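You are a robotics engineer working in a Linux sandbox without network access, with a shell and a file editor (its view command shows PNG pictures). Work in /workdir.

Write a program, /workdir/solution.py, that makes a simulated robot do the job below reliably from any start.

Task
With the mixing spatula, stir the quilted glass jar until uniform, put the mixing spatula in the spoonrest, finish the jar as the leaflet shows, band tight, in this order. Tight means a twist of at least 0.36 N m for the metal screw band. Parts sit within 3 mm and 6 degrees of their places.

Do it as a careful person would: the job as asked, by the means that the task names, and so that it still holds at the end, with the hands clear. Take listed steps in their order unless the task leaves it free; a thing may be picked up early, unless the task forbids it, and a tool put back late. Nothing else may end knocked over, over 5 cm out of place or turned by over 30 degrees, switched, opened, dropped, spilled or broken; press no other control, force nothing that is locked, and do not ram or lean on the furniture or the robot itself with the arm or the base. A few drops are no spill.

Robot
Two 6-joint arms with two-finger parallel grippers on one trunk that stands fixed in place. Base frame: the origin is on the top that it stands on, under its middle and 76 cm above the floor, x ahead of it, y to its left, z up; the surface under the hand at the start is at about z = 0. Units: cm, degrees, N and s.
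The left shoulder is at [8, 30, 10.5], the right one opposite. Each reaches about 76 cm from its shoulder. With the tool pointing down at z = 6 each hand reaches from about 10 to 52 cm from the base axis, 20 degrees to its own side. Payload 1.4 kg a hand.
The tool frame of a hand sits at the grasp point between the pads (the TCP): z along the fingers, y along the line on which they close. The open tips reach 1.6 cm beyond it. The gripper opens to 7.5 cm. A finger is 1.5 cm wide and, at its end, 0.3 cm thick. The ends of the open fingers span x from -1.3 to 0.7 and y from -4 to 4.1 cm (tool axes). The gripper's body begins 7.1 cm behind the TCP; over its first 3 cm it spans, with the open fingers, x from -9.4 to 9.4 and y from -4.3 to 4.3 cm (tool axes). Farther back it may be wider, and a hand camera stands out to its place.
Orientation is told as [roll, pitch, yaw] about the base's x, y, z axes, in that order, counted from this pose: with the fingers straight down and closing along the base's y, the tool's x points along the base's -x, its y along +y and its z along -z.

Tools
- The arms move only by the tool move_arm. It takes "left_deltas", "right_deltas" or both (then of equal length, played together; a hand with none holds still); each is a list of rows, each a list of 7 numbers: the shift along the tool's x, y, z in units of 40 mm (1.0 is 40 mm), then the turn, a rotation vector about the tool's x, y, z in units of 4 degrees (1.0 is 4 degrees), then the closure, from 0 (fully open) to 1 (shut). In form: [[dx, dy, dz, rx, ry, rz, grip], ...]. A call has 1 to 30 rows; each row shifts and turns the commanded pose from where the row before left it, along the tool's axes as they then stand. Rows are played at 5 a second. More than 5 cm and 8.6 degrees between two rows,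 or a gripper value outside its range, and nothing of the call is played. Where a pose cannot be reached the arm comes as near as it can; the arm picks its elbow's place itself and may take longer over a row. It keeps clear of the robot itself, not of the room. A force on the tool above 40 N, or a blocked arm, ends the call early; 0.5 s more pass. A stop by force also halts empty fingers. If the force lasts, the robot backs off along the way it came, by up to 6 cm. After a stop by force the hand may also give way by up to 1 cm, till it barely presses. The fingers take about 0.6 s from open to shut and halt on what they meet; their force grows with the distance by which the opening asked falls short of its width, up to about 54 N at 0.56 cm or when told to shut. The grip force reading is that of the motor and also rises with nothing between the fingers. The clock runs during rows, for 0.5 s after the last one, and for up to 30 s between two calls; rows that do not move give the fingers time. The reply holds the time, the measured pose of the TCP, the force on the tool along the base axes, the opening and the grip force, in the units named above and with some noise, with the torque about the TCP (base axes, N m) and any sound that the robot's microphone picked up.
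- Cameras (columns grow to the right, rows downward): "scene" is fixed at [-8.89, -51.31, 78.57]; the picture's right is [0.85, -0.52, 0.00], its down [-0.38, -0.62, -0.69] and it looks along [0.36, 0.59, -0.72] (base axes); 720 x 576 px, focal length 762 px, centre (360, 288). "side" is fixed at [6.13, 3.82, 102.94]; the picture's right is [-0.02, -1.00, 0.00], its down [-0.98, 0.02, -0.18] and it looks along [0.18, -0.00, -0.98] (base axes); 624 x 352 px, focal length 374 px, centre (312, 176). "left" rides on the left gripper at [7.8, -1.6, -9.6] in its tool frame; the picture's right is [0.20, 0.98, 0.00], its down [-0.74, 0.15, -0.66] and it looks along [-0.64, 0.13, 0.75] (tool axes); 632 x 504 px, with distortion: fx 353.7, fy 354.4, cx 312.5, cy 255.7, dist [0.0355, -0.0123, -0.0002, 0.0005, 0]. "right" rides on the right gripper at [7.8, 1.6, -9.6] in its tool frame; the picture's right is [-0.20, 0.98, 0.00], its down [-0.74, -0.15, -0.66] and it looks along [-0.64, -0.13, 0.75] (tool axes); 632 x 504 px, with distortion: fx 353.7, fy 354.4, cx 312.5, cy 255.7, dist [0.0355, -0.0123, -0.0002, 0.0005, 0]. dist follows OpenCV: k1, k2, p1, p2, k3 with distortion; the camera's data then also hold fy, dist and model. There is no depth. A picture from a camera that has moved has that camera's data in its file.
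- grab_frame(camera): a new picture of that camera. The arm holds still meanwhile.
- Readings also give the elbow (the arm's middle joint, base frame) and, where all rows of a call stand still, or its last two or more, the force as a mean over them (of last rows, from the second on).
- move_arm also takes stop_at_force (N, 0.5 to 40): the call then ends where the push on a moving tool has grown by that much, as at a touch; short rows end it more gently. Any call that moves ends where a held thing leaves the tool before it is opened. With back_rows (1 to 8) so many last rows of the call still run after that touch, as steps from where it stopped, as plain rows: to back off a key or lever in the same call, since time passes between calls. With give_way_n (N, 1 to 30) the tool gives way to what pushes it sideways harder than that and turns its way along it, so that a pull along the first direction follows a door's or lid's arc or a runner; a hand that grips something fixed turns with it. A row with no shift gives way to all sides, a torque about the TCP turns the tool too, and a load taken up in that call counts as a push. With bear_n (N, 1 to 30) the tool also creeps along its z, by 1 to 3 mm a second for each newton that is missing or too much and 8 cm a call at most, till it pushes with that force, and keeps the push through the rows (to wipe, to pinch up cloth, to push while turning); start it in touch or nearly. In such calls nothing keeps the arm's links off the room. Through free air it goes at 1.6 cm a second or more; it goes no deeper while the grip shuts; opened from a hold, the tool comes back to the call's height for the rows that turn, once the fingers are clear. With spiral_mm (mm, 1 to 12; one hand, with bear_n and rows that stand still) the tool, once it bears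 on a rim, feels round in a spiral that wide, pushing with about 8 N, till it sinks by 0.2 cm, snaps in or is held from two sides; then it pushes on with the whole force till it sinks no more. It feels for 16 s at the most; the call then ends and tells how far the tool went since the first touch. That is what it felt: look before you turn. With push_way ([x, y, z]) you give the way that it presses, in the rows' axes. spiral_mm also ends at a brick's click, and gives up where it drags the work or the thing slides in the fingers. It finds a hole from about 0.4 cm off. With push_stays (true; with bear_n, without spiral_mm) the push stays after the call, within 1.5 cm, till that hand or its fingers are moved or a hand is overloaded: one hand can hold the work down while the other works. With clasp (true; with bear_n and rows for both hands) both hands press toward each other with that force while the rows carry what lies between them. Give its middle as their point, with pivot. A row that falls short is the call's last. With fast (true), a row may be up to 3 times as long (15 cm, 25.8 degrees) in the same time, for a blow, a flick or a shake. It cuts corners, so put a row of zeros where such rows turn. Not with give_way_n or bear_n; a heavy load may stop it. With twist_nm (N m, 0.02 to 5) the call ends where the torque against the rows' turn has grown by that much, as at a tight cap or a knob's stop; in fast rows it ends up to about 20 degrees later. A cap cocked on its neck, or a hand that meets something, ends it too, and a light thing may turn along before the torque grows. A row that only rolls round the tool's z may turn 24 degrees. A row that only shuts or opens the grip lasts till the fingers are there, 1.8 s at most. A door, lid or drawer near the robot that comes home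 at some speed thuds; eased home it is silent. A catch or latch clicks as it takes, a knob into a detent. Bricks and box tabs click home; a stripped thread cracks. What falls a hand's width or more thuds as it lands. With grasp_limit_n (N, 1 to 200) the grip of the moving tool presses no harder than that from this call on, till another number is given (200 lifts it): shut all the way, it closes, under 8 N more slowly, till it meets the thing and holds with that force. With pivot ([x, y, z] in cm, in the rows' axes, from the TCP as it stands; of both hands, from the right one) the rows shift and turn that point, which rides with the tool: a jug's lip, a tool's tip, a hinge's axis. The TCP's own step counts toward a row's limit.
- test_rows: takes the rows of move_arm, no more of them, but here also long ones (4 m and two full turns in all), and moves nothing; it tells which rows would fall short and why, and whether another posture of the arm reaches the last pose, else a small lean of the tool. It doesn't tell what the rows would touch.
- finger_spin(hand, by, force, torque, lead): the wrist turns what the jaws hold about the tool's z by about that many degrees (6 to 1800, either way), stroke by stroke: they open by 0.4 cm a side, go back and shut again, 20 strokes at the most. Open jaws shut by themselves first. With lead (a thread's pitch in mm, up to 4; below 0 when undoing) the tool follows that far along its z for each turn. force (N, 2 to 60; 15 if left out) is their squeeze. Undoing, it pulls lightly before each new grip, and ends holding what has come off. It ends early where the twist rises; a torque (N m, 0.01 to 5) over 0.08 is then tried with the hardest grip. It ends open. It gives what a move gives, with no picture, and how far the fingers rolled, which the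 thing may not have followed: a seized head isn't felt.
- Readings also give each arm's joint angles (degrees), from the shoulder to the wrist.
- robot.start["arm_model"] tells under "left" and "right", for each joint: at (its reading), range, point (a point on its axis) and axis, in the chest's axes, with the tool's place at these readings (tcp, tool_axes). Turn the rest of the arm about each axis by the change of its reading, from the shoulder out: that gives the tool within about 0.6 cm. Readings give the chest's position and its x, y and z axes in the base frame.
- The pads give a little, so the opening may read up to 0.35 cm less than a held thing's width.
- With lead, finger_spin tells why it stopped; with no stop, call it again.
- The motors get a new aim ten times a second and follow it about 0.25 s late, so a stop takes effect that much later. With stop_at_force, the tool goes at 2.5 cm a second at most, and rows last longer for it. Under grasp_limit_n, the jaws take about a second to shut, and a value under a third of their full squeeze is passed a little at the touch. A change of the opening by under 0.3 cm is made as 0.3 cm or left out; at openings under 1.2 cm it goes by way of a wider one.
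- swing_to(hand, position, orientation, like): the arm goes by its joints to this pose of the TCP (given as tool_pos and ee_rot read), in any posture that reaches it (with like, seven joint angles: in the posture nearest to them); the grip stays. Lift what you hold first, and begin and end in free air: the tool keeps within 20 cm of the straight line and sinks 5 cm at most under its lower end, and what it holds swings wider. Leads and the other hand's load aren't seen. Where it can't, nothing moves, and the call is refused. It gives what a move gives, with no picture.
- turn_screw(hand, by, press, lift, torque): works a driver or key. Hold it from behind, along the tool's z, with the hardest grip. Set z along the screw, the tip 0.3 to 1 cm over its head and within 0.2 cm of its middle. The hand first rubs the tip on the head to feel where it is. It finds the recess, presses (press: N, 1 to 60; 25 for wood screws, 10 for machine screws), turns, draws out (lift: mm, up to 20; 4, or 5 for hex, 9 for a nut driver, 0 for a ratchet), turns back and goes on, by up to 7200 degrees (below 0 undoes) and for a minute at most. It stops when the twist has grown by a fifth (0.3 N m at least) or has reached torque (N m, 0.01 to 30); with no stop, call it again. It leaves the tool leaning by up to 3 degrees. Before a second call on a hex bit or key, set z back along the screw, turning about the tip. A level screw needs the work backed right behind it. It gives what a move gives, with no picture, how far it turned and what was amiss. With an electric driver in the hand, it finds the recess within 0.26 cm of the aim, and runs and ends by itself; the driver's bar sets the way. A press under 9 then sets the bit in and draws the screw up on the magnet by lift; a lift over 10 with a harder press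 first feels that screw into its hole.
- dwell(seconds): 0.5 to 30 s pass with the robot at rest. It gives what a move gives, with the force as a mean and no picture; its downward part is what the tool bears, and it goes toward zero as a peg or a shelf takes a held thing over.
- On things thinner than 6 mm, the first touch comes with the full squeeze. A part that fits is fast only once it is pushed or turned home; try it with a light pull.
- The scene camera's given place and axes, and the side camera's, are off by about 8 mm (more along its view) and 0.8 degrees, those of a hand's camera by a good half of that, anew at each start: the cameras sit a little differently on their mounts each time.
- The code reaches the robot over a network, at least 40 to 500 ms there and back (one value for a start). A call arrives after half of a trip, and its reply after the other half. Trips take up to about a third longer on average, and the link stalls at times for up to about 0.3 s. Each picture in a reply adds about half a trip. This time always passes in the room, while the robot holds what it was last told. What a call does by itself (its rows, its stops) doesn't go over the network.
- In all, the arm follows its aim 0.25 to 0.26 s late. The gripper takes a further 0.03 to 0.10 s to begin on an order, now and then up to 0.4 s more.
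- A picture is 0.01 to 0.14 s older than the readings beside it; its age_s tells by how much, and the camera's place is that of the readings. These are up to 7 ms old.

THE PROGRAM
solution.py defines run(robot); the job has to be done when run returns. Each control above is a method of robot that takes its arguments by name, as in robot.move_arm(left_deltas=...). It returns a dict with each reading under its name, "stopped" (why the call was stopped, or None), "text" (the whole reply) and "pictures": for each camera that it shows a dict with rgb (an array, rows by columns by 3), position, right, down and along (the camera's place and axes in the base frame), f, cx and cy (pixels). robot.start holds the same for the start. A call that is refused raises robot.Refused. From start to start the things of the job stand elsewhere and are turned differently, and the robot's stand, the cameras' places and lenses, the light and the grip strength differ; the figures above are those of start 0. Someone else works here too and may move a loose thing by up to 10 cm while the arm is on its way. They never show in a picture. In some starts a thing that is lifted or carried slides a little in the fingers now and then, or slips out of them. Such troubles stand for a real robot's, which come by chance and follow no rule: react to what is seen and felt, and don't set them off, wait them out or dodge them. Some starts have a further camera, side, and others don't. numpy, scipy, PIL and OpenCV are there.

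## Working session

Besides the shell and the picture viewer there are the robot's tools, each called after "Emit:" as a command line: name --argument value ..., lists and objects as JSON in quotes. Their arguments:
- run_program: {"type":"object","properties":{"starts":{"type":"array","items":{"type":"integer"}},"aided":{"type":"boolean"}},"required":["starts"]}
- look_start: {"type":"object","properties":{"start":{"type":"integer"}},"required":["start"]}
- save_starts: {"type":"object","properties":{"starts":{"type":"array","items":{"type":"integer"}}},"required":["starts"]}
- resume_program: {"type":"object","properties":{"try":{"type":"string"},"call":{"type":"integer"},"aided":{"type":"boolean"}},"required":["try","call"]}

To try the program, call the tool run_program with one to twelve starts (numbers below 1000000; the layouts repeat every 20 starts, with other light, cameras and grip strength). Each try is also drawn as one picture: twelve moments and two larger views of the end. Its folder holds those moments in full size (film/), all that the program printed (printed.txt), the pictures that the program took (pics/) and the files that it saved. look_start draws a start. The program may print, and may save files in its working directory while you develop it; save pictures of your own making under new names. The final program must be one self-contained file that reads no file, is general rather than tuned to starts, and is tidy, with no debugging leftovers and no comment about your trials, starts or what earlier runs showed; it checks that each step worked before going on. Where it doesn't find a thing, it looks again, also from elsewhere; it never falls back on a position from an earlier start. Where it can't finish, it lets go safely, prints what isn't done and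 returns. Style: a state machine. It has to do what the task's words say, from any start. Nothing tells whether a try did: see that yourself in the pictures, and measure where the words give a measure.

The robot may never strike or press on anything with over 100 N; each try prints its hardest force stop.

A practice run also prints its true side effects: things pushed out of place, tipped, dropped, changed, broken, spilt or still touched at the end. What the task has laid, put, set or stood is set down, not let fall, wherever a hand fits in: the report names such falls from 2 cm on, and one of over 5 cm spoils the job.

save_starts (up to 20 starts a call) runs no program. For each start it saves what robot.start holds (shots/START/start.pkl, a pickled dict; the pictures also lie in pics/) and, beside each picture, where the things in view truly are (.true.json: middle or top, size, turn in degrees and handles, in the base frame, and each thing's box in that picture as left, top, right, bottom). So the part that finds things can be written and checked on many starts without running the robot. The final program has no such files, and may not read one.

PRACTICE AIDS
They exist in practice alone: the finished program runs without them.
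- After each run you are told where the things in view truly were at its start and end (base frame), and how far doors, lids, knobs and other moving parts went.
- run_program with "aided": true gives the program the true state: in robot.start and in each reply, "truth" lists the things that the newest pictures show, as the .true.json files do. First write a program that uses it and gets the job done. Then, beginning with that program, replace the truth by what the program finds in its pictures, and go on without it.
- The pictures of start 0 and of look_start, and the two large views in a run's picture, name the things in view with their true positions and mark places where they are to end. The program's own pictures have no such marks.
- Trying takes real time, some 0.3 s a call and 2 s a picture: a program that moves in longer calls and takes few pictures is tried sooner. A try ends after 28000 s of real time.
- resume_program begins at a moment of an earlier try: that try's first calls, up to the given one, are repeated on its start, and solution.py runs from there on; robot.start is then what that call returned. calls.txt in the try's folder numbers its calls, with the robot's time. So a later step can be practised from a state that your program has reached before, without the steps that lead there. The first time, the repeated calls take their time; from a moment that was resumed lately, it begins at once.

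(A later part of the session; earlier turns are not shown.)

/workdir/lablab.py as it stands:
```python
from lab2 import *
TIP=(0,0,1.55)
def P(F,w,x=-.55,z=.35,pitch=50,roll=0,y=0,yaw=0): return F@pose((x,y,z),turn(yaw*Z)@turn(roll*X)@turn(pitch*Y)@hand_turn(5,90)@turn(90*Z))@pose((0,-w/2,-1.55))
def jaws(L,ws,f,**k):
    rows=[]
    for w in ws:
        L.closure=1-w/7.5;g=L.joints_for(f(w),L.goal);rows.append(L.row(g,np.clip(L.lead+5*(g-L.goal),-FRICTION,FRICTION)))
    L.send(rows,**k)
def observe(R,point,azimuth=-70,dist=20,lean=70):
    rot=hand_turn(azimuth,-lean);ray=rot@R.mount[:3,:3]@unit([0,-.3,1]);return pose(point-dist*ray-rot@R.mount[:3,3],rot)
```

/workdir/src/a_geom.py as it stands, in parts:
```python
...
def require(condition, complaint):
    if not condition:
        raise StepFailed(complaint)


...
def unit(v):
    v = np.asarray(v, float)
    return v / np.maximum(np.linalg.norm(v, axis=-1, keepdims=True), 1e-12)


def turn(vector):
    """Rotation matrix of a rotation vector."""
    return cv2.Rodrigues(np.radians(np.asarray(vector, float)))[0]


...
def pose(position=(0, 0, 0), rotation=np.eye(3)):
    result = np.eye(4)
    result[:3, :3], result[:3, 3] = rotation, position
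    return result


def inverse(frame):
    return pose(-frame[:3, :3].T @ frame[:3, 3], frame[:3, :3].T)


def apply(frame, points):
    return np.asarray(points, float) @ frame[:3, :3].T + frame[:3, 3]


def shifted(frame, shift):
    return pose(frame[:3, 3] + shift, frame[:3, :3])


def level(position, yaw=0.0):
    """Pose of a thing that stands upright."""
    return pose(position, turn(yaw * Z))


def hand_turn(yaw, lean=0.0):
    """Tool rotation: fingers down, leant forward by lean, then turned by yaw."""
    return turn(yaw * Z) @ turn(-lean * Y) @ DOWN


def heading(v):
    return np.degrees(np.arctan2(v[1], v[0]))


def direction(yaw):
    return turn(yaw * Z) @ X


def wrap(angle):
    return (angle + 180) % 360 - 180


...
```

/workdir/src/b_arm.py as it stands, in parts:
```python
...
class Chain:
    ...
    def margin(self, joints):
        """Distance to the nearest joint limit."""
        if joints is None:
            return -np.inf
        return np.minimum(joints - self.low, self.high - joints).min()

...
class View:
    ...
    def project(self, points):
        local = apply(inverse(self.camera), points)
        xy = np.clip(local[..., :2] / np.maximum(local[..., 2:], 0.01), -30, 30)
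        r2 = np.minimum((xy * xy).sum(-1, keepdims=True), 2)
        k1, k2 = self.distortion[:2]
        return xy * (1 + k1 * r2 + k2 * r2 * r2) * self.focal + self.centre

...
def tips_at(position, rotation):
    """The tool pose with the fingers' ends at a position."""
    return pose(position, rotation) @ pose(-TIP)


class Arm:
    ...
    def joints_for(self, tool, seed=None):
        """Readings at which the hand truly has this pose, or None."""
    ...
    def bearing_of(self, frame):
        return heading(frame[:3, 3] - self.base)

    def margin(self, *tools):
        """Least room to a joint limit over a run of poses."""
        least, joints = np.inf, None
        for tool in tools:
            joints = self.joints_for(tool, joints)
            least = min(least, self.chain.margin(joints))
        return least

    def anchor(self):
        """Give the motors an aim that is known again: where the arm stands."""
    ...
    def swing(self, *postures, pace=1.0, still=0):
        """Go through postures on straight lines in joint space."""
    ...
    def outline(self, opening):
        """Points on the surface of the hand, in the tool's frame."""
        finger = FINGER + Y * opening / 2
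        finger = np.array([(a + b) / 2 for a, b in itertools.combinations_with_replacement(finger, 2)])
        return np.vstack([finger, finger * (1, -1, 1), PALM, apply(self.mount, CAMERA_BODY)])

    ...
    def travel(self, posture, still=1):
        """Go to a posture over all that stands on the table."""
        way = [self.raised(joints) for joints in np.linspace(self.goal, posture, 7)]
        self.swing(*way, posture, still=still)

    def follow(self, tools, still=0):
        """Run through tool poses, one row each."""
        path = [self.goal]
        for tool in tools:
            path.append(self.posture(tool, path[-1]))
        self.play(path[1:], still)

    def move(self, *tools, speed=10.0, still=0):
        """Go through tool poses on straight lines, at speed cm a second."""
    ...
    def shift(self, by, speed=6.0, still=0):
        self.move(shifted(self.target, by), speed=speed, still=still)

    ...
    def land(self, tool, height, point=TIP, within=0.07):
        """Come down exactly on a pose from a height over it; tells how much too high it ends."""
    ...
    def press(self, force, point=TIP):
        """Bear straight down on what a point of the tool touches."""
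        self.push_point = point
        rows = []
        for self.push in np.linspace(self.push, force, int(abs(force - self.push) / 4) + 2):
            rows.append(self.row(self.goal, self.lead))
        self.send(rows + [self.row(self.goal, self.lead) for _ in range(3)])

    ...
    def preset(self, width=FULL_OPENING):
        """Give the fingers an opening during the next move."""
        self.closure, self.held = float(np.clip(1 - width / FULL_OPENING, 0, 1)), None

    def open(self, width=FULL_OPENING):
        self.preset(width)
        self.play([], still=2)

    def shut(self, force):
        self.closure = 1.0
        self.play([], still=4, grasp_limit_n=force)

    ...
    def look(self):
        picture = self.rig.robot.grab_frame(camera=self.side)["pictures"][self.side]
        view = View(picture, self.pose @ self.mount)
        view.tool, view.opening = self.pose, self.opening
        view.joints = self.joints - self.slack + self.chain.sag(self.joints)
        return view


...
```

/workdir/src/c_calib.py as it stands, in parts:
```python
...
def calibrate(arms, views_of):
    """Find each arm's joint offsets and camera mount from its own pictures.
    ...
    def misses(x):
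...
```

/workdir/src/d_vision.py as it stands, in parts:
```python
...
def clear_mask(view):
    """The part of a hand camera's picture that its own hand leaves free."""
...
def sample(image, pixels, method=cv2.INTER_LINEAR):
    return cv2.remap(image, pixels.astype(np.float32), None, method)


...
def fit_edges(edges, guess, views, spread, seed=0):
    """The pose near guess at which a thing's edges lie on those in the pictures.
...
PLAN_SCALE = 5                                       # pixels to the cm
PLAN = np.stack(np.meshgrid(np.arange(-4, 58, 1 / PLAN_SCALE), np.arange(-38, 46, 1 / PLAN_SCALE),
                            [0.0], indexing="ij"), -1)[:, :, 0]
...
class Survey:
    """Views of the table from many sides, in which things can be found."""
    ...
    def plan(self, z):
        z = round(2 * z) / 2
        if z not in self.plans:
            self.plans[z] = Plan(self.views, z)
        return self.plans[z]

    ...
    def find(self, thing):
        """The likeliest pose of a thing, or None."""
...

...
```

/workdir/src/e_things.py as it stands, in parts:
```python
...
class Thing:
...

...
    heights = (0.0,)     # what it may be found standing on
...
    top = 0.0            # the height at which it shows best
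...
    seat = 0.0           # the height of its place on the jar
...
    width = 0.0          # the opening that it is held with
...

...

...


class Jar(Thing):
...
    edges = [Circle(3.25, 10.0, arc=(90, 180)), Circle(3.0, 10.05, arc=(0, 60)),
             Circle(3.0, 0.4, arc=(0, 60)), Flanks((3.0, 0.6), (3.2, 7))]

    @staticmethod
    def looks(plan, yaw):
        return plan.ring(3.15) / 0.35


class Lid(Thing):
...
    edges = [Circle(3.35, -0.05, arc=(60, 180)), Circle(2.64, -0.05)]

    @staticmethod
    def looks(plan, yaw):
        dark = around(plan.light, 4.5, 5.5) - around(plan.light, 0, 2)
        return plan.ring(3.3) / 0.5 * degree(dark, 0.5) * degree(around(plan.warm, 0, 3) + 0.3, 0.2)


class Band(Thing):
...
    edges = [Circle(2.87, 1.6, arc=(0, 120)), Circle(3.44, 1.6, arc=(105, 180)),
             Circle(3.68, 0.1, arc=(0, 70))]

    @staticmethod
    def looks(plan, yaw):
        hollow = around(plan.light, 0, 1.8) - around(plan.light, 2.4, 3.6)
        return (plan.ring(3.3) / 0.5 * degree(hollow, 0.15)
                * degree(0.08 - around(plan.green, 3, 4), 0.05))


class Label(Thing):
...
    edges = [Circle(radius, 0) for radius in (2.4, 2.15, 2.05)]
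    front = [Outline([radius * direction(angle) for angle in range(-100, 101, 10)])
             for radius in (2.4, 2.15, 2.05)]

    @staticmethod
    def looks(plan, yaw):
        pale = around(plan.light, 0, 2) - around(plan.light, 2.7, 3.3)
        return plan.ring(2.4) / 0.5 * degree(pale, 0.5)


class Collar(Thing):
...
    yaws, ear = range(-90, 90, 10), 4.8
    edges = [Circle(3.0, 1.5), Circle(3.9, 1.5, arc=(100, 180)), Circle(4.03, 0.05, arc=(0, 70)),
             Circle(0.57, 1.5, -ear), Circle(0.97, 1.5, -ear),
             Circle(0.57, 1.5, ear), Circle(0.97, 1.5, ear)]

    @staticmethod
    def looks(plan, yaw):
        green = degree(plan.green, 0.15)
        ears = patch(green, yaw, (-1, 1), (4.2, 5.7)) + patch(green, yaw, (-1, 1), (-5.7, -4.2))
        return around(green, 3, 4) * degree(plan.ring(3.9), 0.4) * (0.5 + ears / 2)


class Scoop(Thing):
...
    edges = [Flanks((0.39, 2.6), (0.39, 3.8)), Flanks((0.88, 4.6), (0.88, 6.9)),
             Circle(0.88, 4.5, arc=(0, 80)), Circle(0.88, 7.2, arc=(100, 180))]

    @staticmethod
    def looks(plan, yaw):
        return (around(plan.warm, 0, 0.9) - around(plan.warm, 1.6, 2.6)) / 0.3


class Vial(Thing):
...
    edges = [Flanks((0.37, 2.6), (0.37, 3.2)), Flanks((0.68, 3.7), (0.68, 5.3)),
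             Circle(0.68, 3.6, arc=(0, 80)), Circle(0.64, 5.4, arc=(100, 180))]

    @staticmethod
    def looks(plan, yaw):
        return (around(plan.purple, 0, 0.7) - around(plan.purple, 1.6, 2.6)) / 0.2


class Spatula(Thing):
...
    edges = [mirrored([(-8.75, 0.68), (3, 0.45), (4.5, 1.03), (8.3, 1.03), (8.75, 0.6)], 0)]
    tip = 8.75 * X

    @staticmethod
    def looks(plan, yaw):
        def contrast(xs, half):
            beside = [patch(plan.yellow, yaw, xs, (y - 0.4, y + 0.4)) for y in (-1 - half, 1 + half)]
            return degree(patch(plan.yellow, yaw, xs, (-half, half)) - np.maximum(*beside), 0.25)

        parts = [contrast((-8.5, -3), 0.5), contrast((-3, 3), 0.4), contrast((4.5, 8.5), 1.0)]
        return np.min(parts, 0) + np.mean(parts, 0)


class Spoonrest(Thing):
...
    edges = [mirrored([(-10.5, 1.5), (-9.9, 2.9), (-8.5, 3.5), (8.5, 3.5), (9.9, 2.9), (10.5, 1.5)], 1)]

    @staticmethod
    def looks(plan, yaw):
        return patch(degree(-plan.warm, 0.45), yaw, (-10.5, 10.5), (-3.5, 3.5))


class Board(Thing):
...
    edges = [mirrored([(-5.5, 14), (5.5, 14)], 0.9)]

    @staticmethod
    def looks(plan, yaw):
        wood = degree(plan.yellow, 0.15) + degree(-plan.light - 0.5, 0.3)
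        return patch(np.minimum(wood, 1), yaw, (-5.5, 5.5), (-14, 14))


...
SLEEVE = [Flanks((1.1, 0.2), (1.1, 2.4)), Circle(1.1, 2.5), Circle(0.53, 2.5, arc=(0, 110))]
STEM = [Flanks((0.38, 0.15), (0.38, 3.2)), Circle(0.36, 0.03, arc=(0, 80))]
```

View /workdir/tmp/a.png

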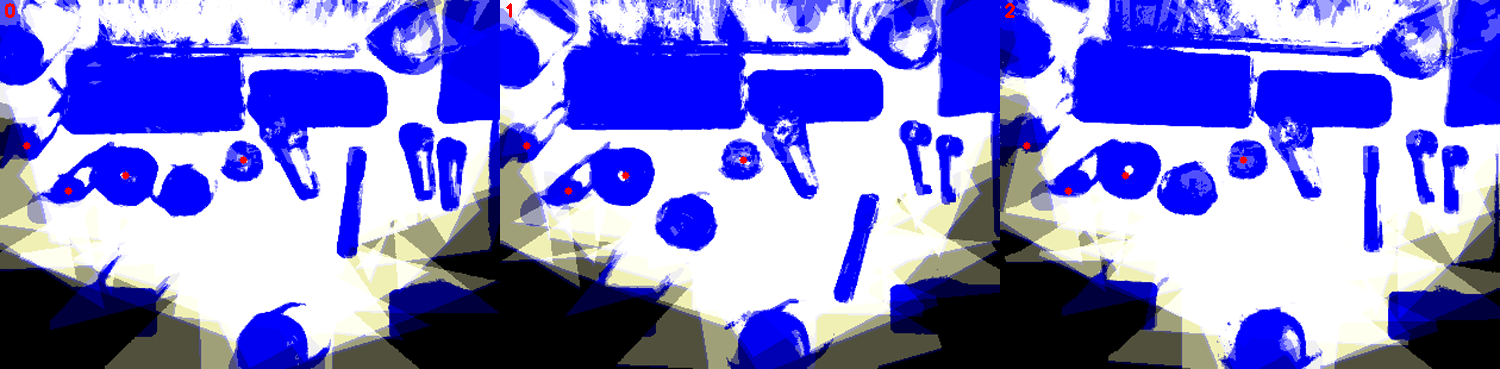

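```bash
cd /workdir && python3 - <<'EOF'
p='/workdir/src/d_vision.py';s=open(p).read()
s=s.rstrip()+'''

    def covered(self):
        """Points of the table that no view shows bare."""
        seen, bare = np.zeros((2,) + PLAN.shape[:2], int)
        for view in self.views:
            pixels = view.project(PLAN)
            clear = sample(clear_mask(view), pixels, cv2.INTER_NEAREST) > 0
            colour = sample(cv2.GaussianBlur(np.log(view.rgb + np.float32(25)), (0, 0), 1), pixels)
            colour -= np.median(colour[clear & (PLAN[..., 0] < 40)], 0)
            light = colour.mean(2)
            even = ndimage.morphological_gradient(light, 5) < 0.1
            seen += clear
            bare += clear & even & (np.abs(light) < 0.35) & (colour.std(2) < 0.03)
        cover = ndimage.binary_opening((seen > 0) & (bare == 0), np.ones((7, 7)))
        return PLAN[::PLAN_SCALE, ::PLAN_SCALE][cover[::PLAN_SCALE, ::PLAN_SCALE]]


'''
open(p,'w').write(s)

p='/workdir/src/c_calib.py';s=open(p).read()
s=s.replace("    return misses(x)[len(first):]\n","")
open(p,'w').write(s)

p='/workdir/src/e_things.py';s=open(p).read()
s=s.replace('''    """A thing's shape, in its own frame, and how it shows on a plan."""

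    heights = (0.0,)     # what it may be found standing on
    yaws = (0,)
    top = 0.0            # the height at which it shows best
    seat = 0.0           # the height of its place on the jar
    width = 0.0          # the opening that it is held with
''','''    """A thing's shape, in its own frame, how it shows on a plan and how it is held."""

    size = (0, 0, 0)
    heights = (0.0,)     # what it may be found standing on
    yaws = (0,)          # the turns to look for it in
    top = 0.0            # the height at which it shows best
    least = 0.35         # the least share of its edges that a picture of it shows
    seat = 0.0           # the height of its place on the jar
    grasp = np.eye(4)    # the pose of the hand that holds it
    turns = (0,)         # the turns that leave it as it is
    room = FULL_OPENING  # the opening that the hand comes with
    width = 0.0          # the opening that it is held with
    squeeze = 54

    @classmethod
    def corners(cls):
        return np.array(list(itertools.product((-0.5, 0.5), (-0.5, 0.5), (0, 1)))) * cls.size

    @classmethod
    def distance(cls, frame, points):
        """About how far points are from the thing when it stands at frame."""
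        local, half = apply(inverse(frame), points), np.array(cls.size[:2]) / 2
        beside = np.maximum(np.abs(local[:, :2]) - half + half.min(), 0)
        beside = np.maximum(np.linalg.norm(beside, axis=1) - half.min(), 0)
        return np.hypot(beside, np.maximum(local[:, 2] - cls.size[2], 0))
''')
s=s.replace('''    name, top = "jar", 10.1
''','''    name, size, top, width = "jar", (6.6, 6.6, 10.1), 10.1, 6.12
''')
s=s.replace('''    name, heights, seat, width = "lid", (2.2, 0.3, 1.2), 10.3, 6.62
''','''    name, size, heights, seat = "lid", (6.7, 6.7, 0), (2.2, 0.3, 1.2), 10.3
    grasp, turns = tips_at((0, 0, -0.5), hand_turn(0)), range(-180, 180, 10)
    width, squeeze = 6.62, 20
''')
s=s.replace('''    name, heights, top, seat, width = "band", (0.0, 0.9), 1.2, 8.9, 7.2
''','''    name, size, heights, top, seat = "band", (7.3, 7.3, 1.6), (0.0, 0.9), 1.2, 8.9
    grasp, turns = tips_at((0, 0, 0.45), hand_turn(0)), range(-180, 180, 10)
    width, pitch = 7.2, 0.635
''')
s=s.replace('''    name, heights, seat = "label", (3.9,), 10.3
''','''    name, size, heights, seat = "label", (4.8, 4.8, 0), (3.9,), 10.3
''')
s=s.replace('''    name, heights, top, seat, width = "collar", (0.9, 0.0), 1.5, 9.3, 1.82
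    yaws, ear = range(-90, 90, 10), 4.8
''','''    name, size, heights, top, seat = "collar", (8.1, 11.6, 1.5), (0.9, 0.0), 1.5, 9.3
    grasp, turns = tips_at((0, 4.95, 0.55), hand_turn(-90, 22)), (0, 180)
    room, width, squeeze = 2.9, 1.82, 40
    yaws, ear = range(-90, 90, 10), 4.8
''')
s=s.replace('''    name, heights, top, width = "scoop", (0.9,), 6.0, 1.69
    ear, stem, grip = -Collar.ear, 4.2, 4.8
''','''    name, size, heights, top = "scoop", (1.8, 1.8, 7.2), (0.9,), 6.0
    grasp, room, width, squeeze = tips_at((0, 0, 4.8), hand_turn(0, 28)), 3.4, 1.69, 25
    ear, stem = -Collar.ear, 4.15
''')
s=s.replace('''    name, heights, top, width = "vial", (0.9,), 4.5, 1.31
    ear, stem, grip = Collar.ear, 3.6, 4.1
''','''    name, size, heights, top = "vial", (1.4, 1.4, 5.4), (0.9,), 4.5
    grasp, room, width, squeeze = tips_at((0, 0, 4.1), hand_turn(0, 28)), 3.2, 1.31, 25
    ear, stem = Collar.ear, 3.6
''')
s=s.replace('''    name, heights, yaws, width = "spatula", (0.3,), range(-180, 180, 5), 1.22
''','''    name, size, heights, yaws = "spatula", (17.5, 2.1, 0.3), (0.3,), range(-180, 180, 5)
    grasp, room, width = tips_at((-5.9, 0, -0.3), hand_turn(0, 25)), 3.2, 1.22
''')
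s=s.replace('''    name, top, yaws = "spoonrest", 1.0, range(0, 180, 6)
''','''    name, size, top, yaws, turns = "spoonrest", (21, 7, 1), 1.0, range(0, 180, 6), (0, 180)
''')
s=s.replace('''    name, top, yaws = "board", 0.9, range(-48, 49, 4)
''','''    name, size, top, yaws = "board", (11, 28, 0.9), 0.9, range(-48, 49, 4)
''')
s=s.replace('''SLEEVE = ''','''THINGS = (Jar, Lid, Band, Label, Collar, Scoop, Vial, Spatula, Spoonrest, Board)
SLEEVE = ''')
open(p,'w').write(s)
EOF
cat > src/f_bench.py <<'EOF'
# ---------------------------------------------------------------- the bench

# Postures in which a hand's camera sees the table from many sides.
LOOKOUTS = {
    "left": [(0, -10, 95, 75, 90, -30), (-5, -30, 110, 75, 90, -90), (25, -25, 110, 80, 115, -95),
             (40, 0, 110, 80, 135, -80), (40, -5, 95, 80, 115, -100), (80, -25, 125, 75, 140, -95),
             (35, -20, 105, 82, 90, 0), (-5, -10, 115, 75, 45, 50), (0, -25, 120, 80, 45, 80),
             (5, -20, 100, 75, 65, 60), (10, 10, 85, 80, 65, 90), (25, -15, 120, 30, 70, 100),
             (45, -5, 90, 80, 75, 85), (40, -15, 95, 75, 95, 95)],
    "right": [(0, -10, 95, 75, 90, -30), (-5, -30, 110, 75, 90, -90), (50, -10, 115, 55, 125, -100),
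              (55, 10, 75, 80, 105, -100), (75, -5, 105, 75, 135, -95), (60, -15, 105, 80, 120, -75),
              (35, -20, 105, 82, 90, 0), (40, 0, 90, 80, 65, 80), (15, 15, 90, 80, 40, 65),
              (20, 0, 110, 70, 45, 90), (-5, -15, 115, 70, 40, 85), (10, -20, 125, 35, 40, 75),
              (25, -25, 120, 65, 50, 85), (5, -30, 110, 80, 60, 70)]}


class Bench:
    """The robot and what it knows of the things before it."""

    def __init__(self, robot):
        self.rig = Rig(robot)
        self.left, self.right = self.arms = self.rig.left, self.rig.right
        self.places = {}                     # where each thing was last seen
        self.origins = {}                    # where each thing was picked up
        self.clutter = np.zeros((0, 3))      # where other things stand
        self.crown = Jar                     # the part by which the jar is best measured
        self.blends = []                     # how the jar's contents looked after each round

    def arm_for(self, thing):
        return self.right if thing in (Spatula, Spoonrest) else self.left

    def park(self, *arms):
        for arm in arms:
            if np.abs(arm.goal - PARKED).max() > 3:
                arm.travel(PARKED, still=0)

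    def look_round(self, arm, postures):
        views = []
        arm.preset()
        for posture in postures:
            arm.swing(posture, still=2)
            views.append(arm.look())
        arm.swing(PARKED)
        return views

    def survey(self):
        """Calibrate both arms on the scene and find what stands in it."""
        self.park(*self.arms)
        views_of = {arm: self.look_round(arm, LOOKOUTS[arm.side]) for arm in self.arms}
        calibrate(self.arms, views_of)
        require(min(arm.support for arm in self.arms) > 150, "the pictures do not fit together")
        survey = Survey(views_of[self.left] + views_of[self.right])
        self.clutter = survey.covered()
        for thing in THINGS:
            frame = survey.find(thing)
            if frame is not None:
                self.places[thing] = frame
                self.clutter = self.clutter[thing.distance(frame, self.clutter) > 2.5]

    def place(self, thing):
        """Where a thing is; if that is not known, the free hands look for it from all sides."""
        arms = sorted(self.arms, key=lambda arm: arm is not self.arm_for(thing))
        views = []
        for arm, first in itertools.product(arms, (0, 1)):
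            if thing not in self.places and not arm.held:
                self.park(*self.arms)
                views += self.look_round(arm, LOOKOUTS[arm.side][first::2])
                frame = Survey(views).find(thing)
                if frame is not None:
                    self.places[thing] = frame
        require(thing in self.places, f"the {thing.name} is nowhere to be seen")
        return self.places[thing]

    def measure(self, thing, views, doubt=0.35, beside=()):
        """Find a thing anew near where it was; if it is not there, it counts as lost."""
        spread = (doubt, doubt, 0.25, 0, 0, 4 * (len(thing.yaws) > 1))
        frame, share = fit_edges([*thing.edges, *beside], self.places.pop(thing), views, spread)
        require(share > thing.least, f"the {thing.name} is no longer where it was")
        self.places[thing] = frame
        return frame

    def measure_jar(self, views):
        """Measure the jar by its crown, and give the crown's pose."""
        self.places[self.crown] = shifted(self.places.pop(Jar), self.crown.seat * Z)
        frame = self.measure(self.crown, views)
        self.places[Jar] = shifted(frame, -self.crown.seat * Z)
        return frame

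    @staticmethod
    def measure_held(arm, views, spread, edges=None):
        """See how a thing lies in the hand, and give its pose."""
        frame, share = fit_edges(edges or arm.held.edges, arm.pose @ arm.hold, views, spread)
        require(share > arm.held.least, f"the {arm.held.name} does not lie in the hand as it should")
        arm.hold = inverse(arm.pose) @ frame
        return frame

    def best_turn(self, arm, thing, grasp):
        """Of a thing's equal turns, the one in which the hand has most room."""
        def merit(frame):
            tool = frame @ grasp
            hand = apply(tool, arm.outline(thing.room))
            known = min([2.0] + [other.distance(place, hand).min()
                                 for other, place in self.places.items() if other is not thing])
            low = hand[hand[:, 2] < HEADROOM, None, :2]
            unknown = np.linalg.norm(low - self.clutter[:, :2], axis=2).min(initial=3.0)
            joints = min(arm.margin(tool, shifted(tool, 4 * Z)), 10)
            askew = abs(wrap(heading(-tool[:3, 0]) - arm.bearing_of(tool)))
            return 2 * known + unknown + joints / 5 - askew / 150 - 100 * (joints < 1)

        frames = [self.places[thing] @ level(0, angle) for angle in thing.turns]
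        self.places[thing] = max(frames, key=merit)
        return self.places[thing]

    def overhand(self, tool):
        """The right arm's posture for a pose with its camera on top."""
        seed = np.array([self.right.bearing_of(self.places[Jar]) - 26, 26, 72, 79, 25, 93])
        return self.right.posture(tool, seed)

    def watch(self):
        """Bring the right hand's camera to where it overlooks the top of the jar."""
        arm, jar = self.right, self.place(Jar)
        rotation = hand_turn(arm.bearing_of(jar) - 132, -72)
        sight = arm.mount[:3, 3] + 27 * arm.mount[:3, :3] @ unit((0, -0.3, 1))
        tool = pose(jar[:3, 3] + 11 * Z - rotation @ sight, rotation)
        if gap(arm.target, tool)[0] > 2:
            arm.travel(self.overhand(tool))
            arm.open()


EOF
python3 -c "import dev"
```

```text
(no output)
```

```bash
cd /workdir && cat runs/016_start8/solution.py | tail -8 | cut -c1-250; cat runs/015_start8/solution.py | tail -3 | cut -c1-250; python3 -c "
import cv2,numpy as np
a=[cv2.imread(f'runs/{r}_start8/m.png') for r in('015','016')]
a=[cv2.resize(x,(1400,int(x.shape[0]*1400/x.shape[1]))) for x in a]
cv2.imwrite('tmp/a.png',np.vstack(a))"
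```

```text
        L.move(pose(band[:3,3]+13*Z,H),pose(band[:3,3]+6*Z+2*direction(-20),H),still=2);band=see('band0',BAND,band,[.4,.4,.3,0,0,0])
        L.move(pose(band[:3,3]+3.7*Z,H),speed=4,still=2);band=see('band1',BAND,band,[.2,.2,.2,0,0,0])
        L.move(pose(band[:3,3]+3.4*Z,H),speed=2);L.settle(.08);L.shift([0,0,-1.3],speed=2,still=2);see('band2',BAND,band,[.2,.2,.2,0,0,0])
        L.shut(40);band=see('band3',BAND,band,[.2,.2,.2,1,1,0]);hold=inverse(L.pose)@band
        L.shift([0,0,11.5]);hold=inverse(L.pose)@see('band4',BAND,L.pose@hold,[.2,.2,.2,2,2,0]);log('hold',hold[:3,3])
        L.move(level(top[:3,3]+1*Z)@inverse(hold),speed=6,still=2);see('band5',LID,top,[.2,.2,.2,1,1,0])
        save('bandheld',rig,V=V,hold=hold,jar=jar,top=top)
    finally: montage(ims,6,260,'m.png')
        L.move(level(top[:3,3]+1*Z)@inverse(hold),speed=6,still=2);see('band5',LID,top,[.2,.2,.2,1,1,0])
        save('bandheld',rig,V=V,hold=hold,jar=jar,top=top)
    finally: montage(ims,6,260,'m.png')[ WARN:0@0.017] global loadsave.cpp:275 findDecoder imread_('runs/016_start8/m.png'): can't open/read file: check file path/integrity
Traceback (most recent call last):
  File "<string>", line 4, in <module>
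    a=[cv2.resize(x,(1400,int(x.shape[0]*1400/x.shape[1]))) for x in a]
                              ^^^^^^^
AttributeError: 'NoneType' object has no attribute 'shape'
```

View /workdir/tmp/a.png

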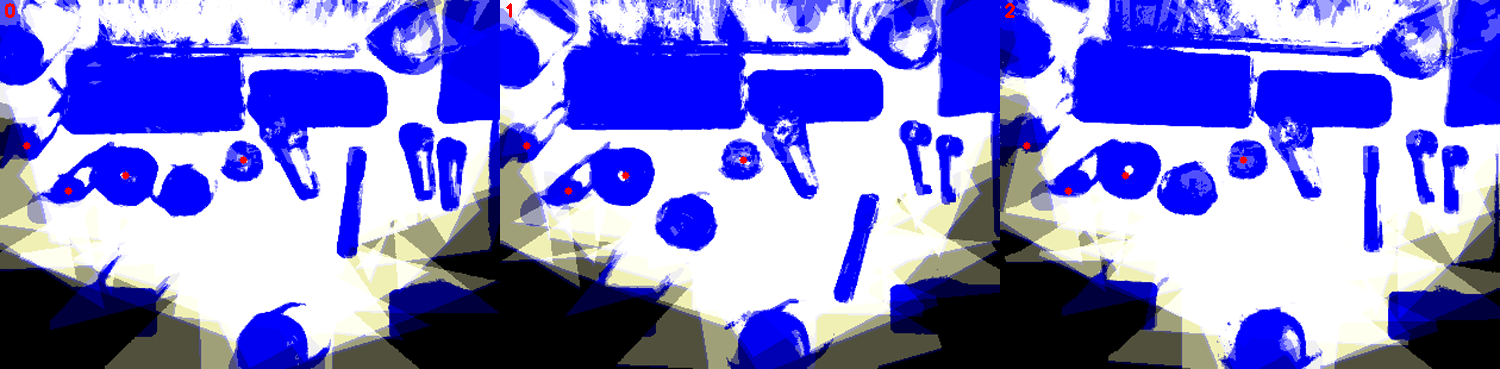

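```bash
cd /workdir && for r in 012 013 014; do tail -4 runs/${r}_start8/solution.py | cut -c1-250; done; python3 -c "
import cv2,numpy as np
a=[cv2.imread(f'runs/{r}_start8/m.png') for r in('013','014')]
a=[cv2.resize(x,(int(x.shape[1]*420/x.shape[0]),420)) for x in a if x is not None]
W=max(x.shape[1] for x in a)
cv2.imwrite('tmp/a.png',np.vstack([np.pad(x,((0,0),(0,W-x.shape[1]),(0,0))) for x in a]))"
```

```text
            arm.follow([shifted(c,x) for x in p])
            arm.move(c,shifted(c,10*Z),speed=5)
        save('out',rig,c=c,V=V,**{k:d[k] for k in ('hold','up','mid','tipl')})
    finally: montage(ims[0:8:2]+ims[1:8:2]+ims[8::2]+ims[9::2],4,300,'m.png')
import sys; sys.path.insert(0,'/workdir')
from mixlab import *
def run(robot): mixrun(robot,[screw(5,1,1.1,1.6,m=1.6)+screw(5,-1,1.1,1.6,m=1.6)]*4)
import sys; sys.path.insert(0,'/workdir')
from mixlab import *
def run(robot): mixrun(robot,[fold(12)]*4)[ WARN:0@0.008] global loadsave.cpp:275 findDecoder imread_('runs/013_start8/m.png'): can't open/read file: check file path/integrity
```

View /workdir/tmp/a.png

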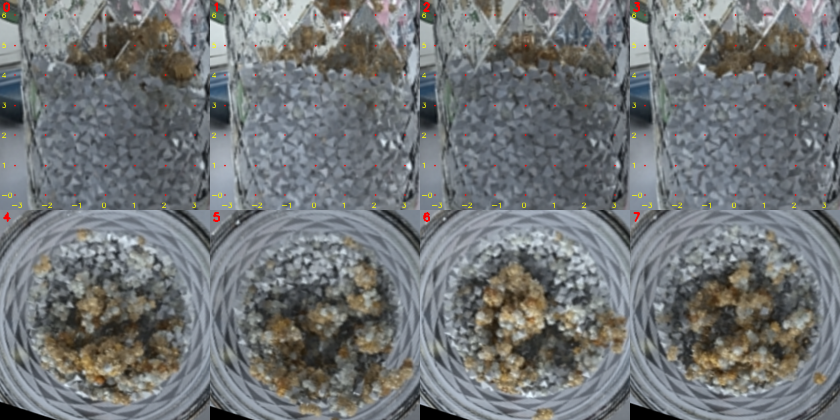

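```bash
cd /workdir && cat > src/g_take.py <<'EOF'
# ---------------------------------------------------------------- taking and letting go

def over(arm, tool, height):
    """The pose that high over another, or as high as the arm can hold it."""
    while height > 2 and arm.margin(shifted(tool, height * Z)) < 2:
        height -= 1
    return shifted(tool, height * Z)


def take(bench, thing):
    """Pick a thing up, after two closer looks at it."""
    arm = bench.arm_for(thing)
    if arm.held is thing:
        return
    bench.place(thing)
    place = bench.best_turn(arm, thing, thing.grasp)
    beside = SLEEVE if thing in (Scoop, Vial) else ()
    arm.preset(thing.room)
    arm.travel(arm.posture(over(arm, place @ thing.grasp, 7)))
    far = arm.look()
    place = bench.measure(thing, [far], 0.45, beside)
    arm.move(shifted(place @ thing.grasp, 2 * Z), speed=6, still=1)
    near = arm.look()
    bench.measure(thing, [near], 0.2, beside)
    place = bench.measure(thing, [far, near], 0.2, beside)
    short = arm.land(place @ thing.grasp, 1.7)
    require(short < 0.65, f"the fingers did not get down beside the {thing.name}")
    arm.shut(thing.squeeze)
    require(abs(arm.opening - thing.width) < 0.3, f"the fingers missed the {thing.name}")
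    hold = inverse(arm.pose) @ place
    off_centre = (hold @ thing.grasp)[1, 3]
    arm.held, arm.hold, bench.origins[thing] = thing, shifted(hold, -off_centre * Y), place
    del bench.places[thing]
    arm.move(over(arm, arm.target, 4), speed=4)


def let_go(arm, width, lift):
    arm.press(0, arm.push_point)
    arm.open(width)
    arm.shift(lift * Z, speed=4, still=1)


def set_down(bench, arm, place):
    """Lower what a hand holds onto a place, let go, and see that it lies there."""
    thing, tool = arm.held, place @ inverse(arm.hold)
    arm.land(shifted(tool, -0.3 * Z), 2)
    bench.places[thing] = place
    let_go(arm, thing.room, 3)
    return bench.measure(thing, [arm.look()])


def back_away(arm):
    """Get a hand out of whatever it was doing; what it carries, it keeps."""
    arm.anchor()
    if arm.held:
        way = Z
    else:
        way = -arm.pose[:3, 2]
        if arm.closure == 1 and arm.opening > 0.3:
            arm.open(arm.opening + 1.2)
    length = 4
    while length and arm.chain.margin(arm.joints_for(shifted(arm.target, length * way), arm.goal)) < 0:
        length -= 1
    arm.shift(length * way, speed=4)


def hook(arm, top, radius, tilt, twist=0.0):
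    """Put a held ring over a rim: come down tilted, catch the rim with its low side, level it.

    top is the rim's pose, with the low side at its -x; twist is the ring's turn against it.
    """
    def tool(angle, slack, depth):
        ring = top @ pose((-radius - slack, 0, -depth), turn(-angle * Y)) @ level(radius * X, twist)
        return ring @ inverse(arm.hold)

    arm.move(tool(tilt, 0.35, -1.5), speed=6)
    arm.move(tool(tilt, 0.35, 0.45), speed=3)
    arm.move(tool(tilt, -0.22, 0.45), tool(tilt / 2, -0.22, 0.5), tool(0, -0.17, 0.5),
             tool(0, 0, 0.6), speed=1, still=1)
    arm.dip(0.8, arm.hold[:3, 3])
    return top[2, 3] - (arm.pose @ arm.hold)[2, 3]


EOF
cat > src/h_stir.py <<'EOF'
# ---------------------------------------------------------------- stirring

TURNS = 6                            # each way, in a round
ROUNDS = (3, 6)                      # at least and at most


def side_views(bench):
    """Two pictures of the jar from the side, by the left hand."""
    arm, jar = bench.left, bench.place(Jar)
    yaws = arm.bearing_of(jar) + np.array([27, -33])
    postures = [arm.posture(pose(jar[:3, 3] + 13 * Z - 12 * direction(yaw), hand_turn(yaw, 33)))
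                for yaw in yaws]
    views = []
    for posture in sorted(postures, key=lambda posture: np.abs(posture - arm.goal).max()):
        arm.travel(posture)
        views.append(arm.look())
    bench.measure_jar(views)
    return views


def upright_spatula(bench, height):
    """The hand's pose that holds the spatula on the jar's axis, its tip at a height."""
    arm, jar = bench.right, bench.places[Jar]
    rotation = turn((arm.bearing_of(jar) - 117) * Z) @ turn(90 * Y)
    return pose(jar[:3, 3] + height * Z, rotation) @ pose(-Spatula.tip) @ inverse(arm.hold)


def tint(views, jar):
    """How much browner the top of the jar's contents is than their bottom."""
    layers = np.zeros(2)
    for view in views:
        across = unit(np.cross(view.camera[:3, 3] - jar[:3, 3], Z))
        for k, heights in enumerate((np.arange(0.5, 2.5, 0.1), np.arange(4.5, 6.5, 0.1))):
            points = np.arange(-2, 2, 0.1)[:, None, None] * across + heights[:, None] * Z
            red, _, blue = sample(view.rgb, view.project(jar[:3, 3] + points)).mean((0, 1))
            layers[k] += np.log(red / blue) / len(views)
    return layers[1] - layers[0]


def blended(tints):
    """Whether the stirring is done: another round has changed nothing."""
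    rounds = len(tints) - 1
    return rounds >= ROUNDS[1] or (rounds >= ROUNDS[0] and tints[-2] - tints[-1] < 0.02)


def stir(bench, thing):
    """Stir in rounds, both ways and along the wall, looking at the jar after each."""
    arm = bench.right
    while not blended(bench.blends):
        bench.place(Jar)
        arm.travel(bench.overhand(upright_spatula(bench, 12)))
        views = side_views(bench)
        bench.blends[bench.rounds:] = [tint(views, bench.places[Jar])]
        bench.measure_held(arm, views, (0.4, 0.3, 0.5, 0, 4, 2))
        if blended(bench.blends):
            break
        arm.move(upright_spatula(bench, 11.5), speed=5)
        bench.measure_jar([views[0], bench.left.look()])
        centre = upright_spatula(bench, 1.2)
        arm.move(centre, speed=4)
        angles = np.radians(np.arange(0, 360 * TURNS + 1, 20))
        ramp = np.minimum(1, np.minimum(angles, angles[::-1]) / 2)
        for way in (1, -1):
            path = ramp[:, None] * np.c_[0 * angles, 1.1 * np.cos(angles), way * 1.75 * np.sin(angles)]
            arm.follow([shifted(centre, (centre @ arm.hold)[:3, :3] @ point) for point in path])
        bench.rounds += 1
        arm.move(upright_spatula(bench, 12), speed=4)


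def lay_spatula(bench, thing):
    """Lay the spatula along the middle of the spoonrest."""
    arm = bench.right
    bench.park(bench.left)
    bench.place(Spoonrest)
    floor = pose(0.65 * Z)
    rest = bench.best_turn(arm, Spoonrest, floor @ inverse(arm.hold))
    arm.travel(arm.posture(over(arm, rest @ floor @ inverse(arm.hold), 6)))
    view = arm.look()
    rest = bench.measure(Spoonrest, [view])
    bench.measure_held(arm, [view], (0.3, 0.1, 0.2, 0, 2, 1))
    lying = inverse(rest) @ set_down(bench, arm, rest @ floor)
    ends = apply(lying, [Spatula.tip, -Spatula.tip])
    require((np.abs(ends[:, :2]) < (10.2, 2.6)).all(), "the spatula is not inside the spoonrest")


EOF
sed -i 's/        self.blends = \[\]                     # how the jar.s contents looked after each round/        self.rounds, self.blends = 0, []     # rounds of stirring, and the look after each/' src/f_bench.py
```

```text
(no output)
```

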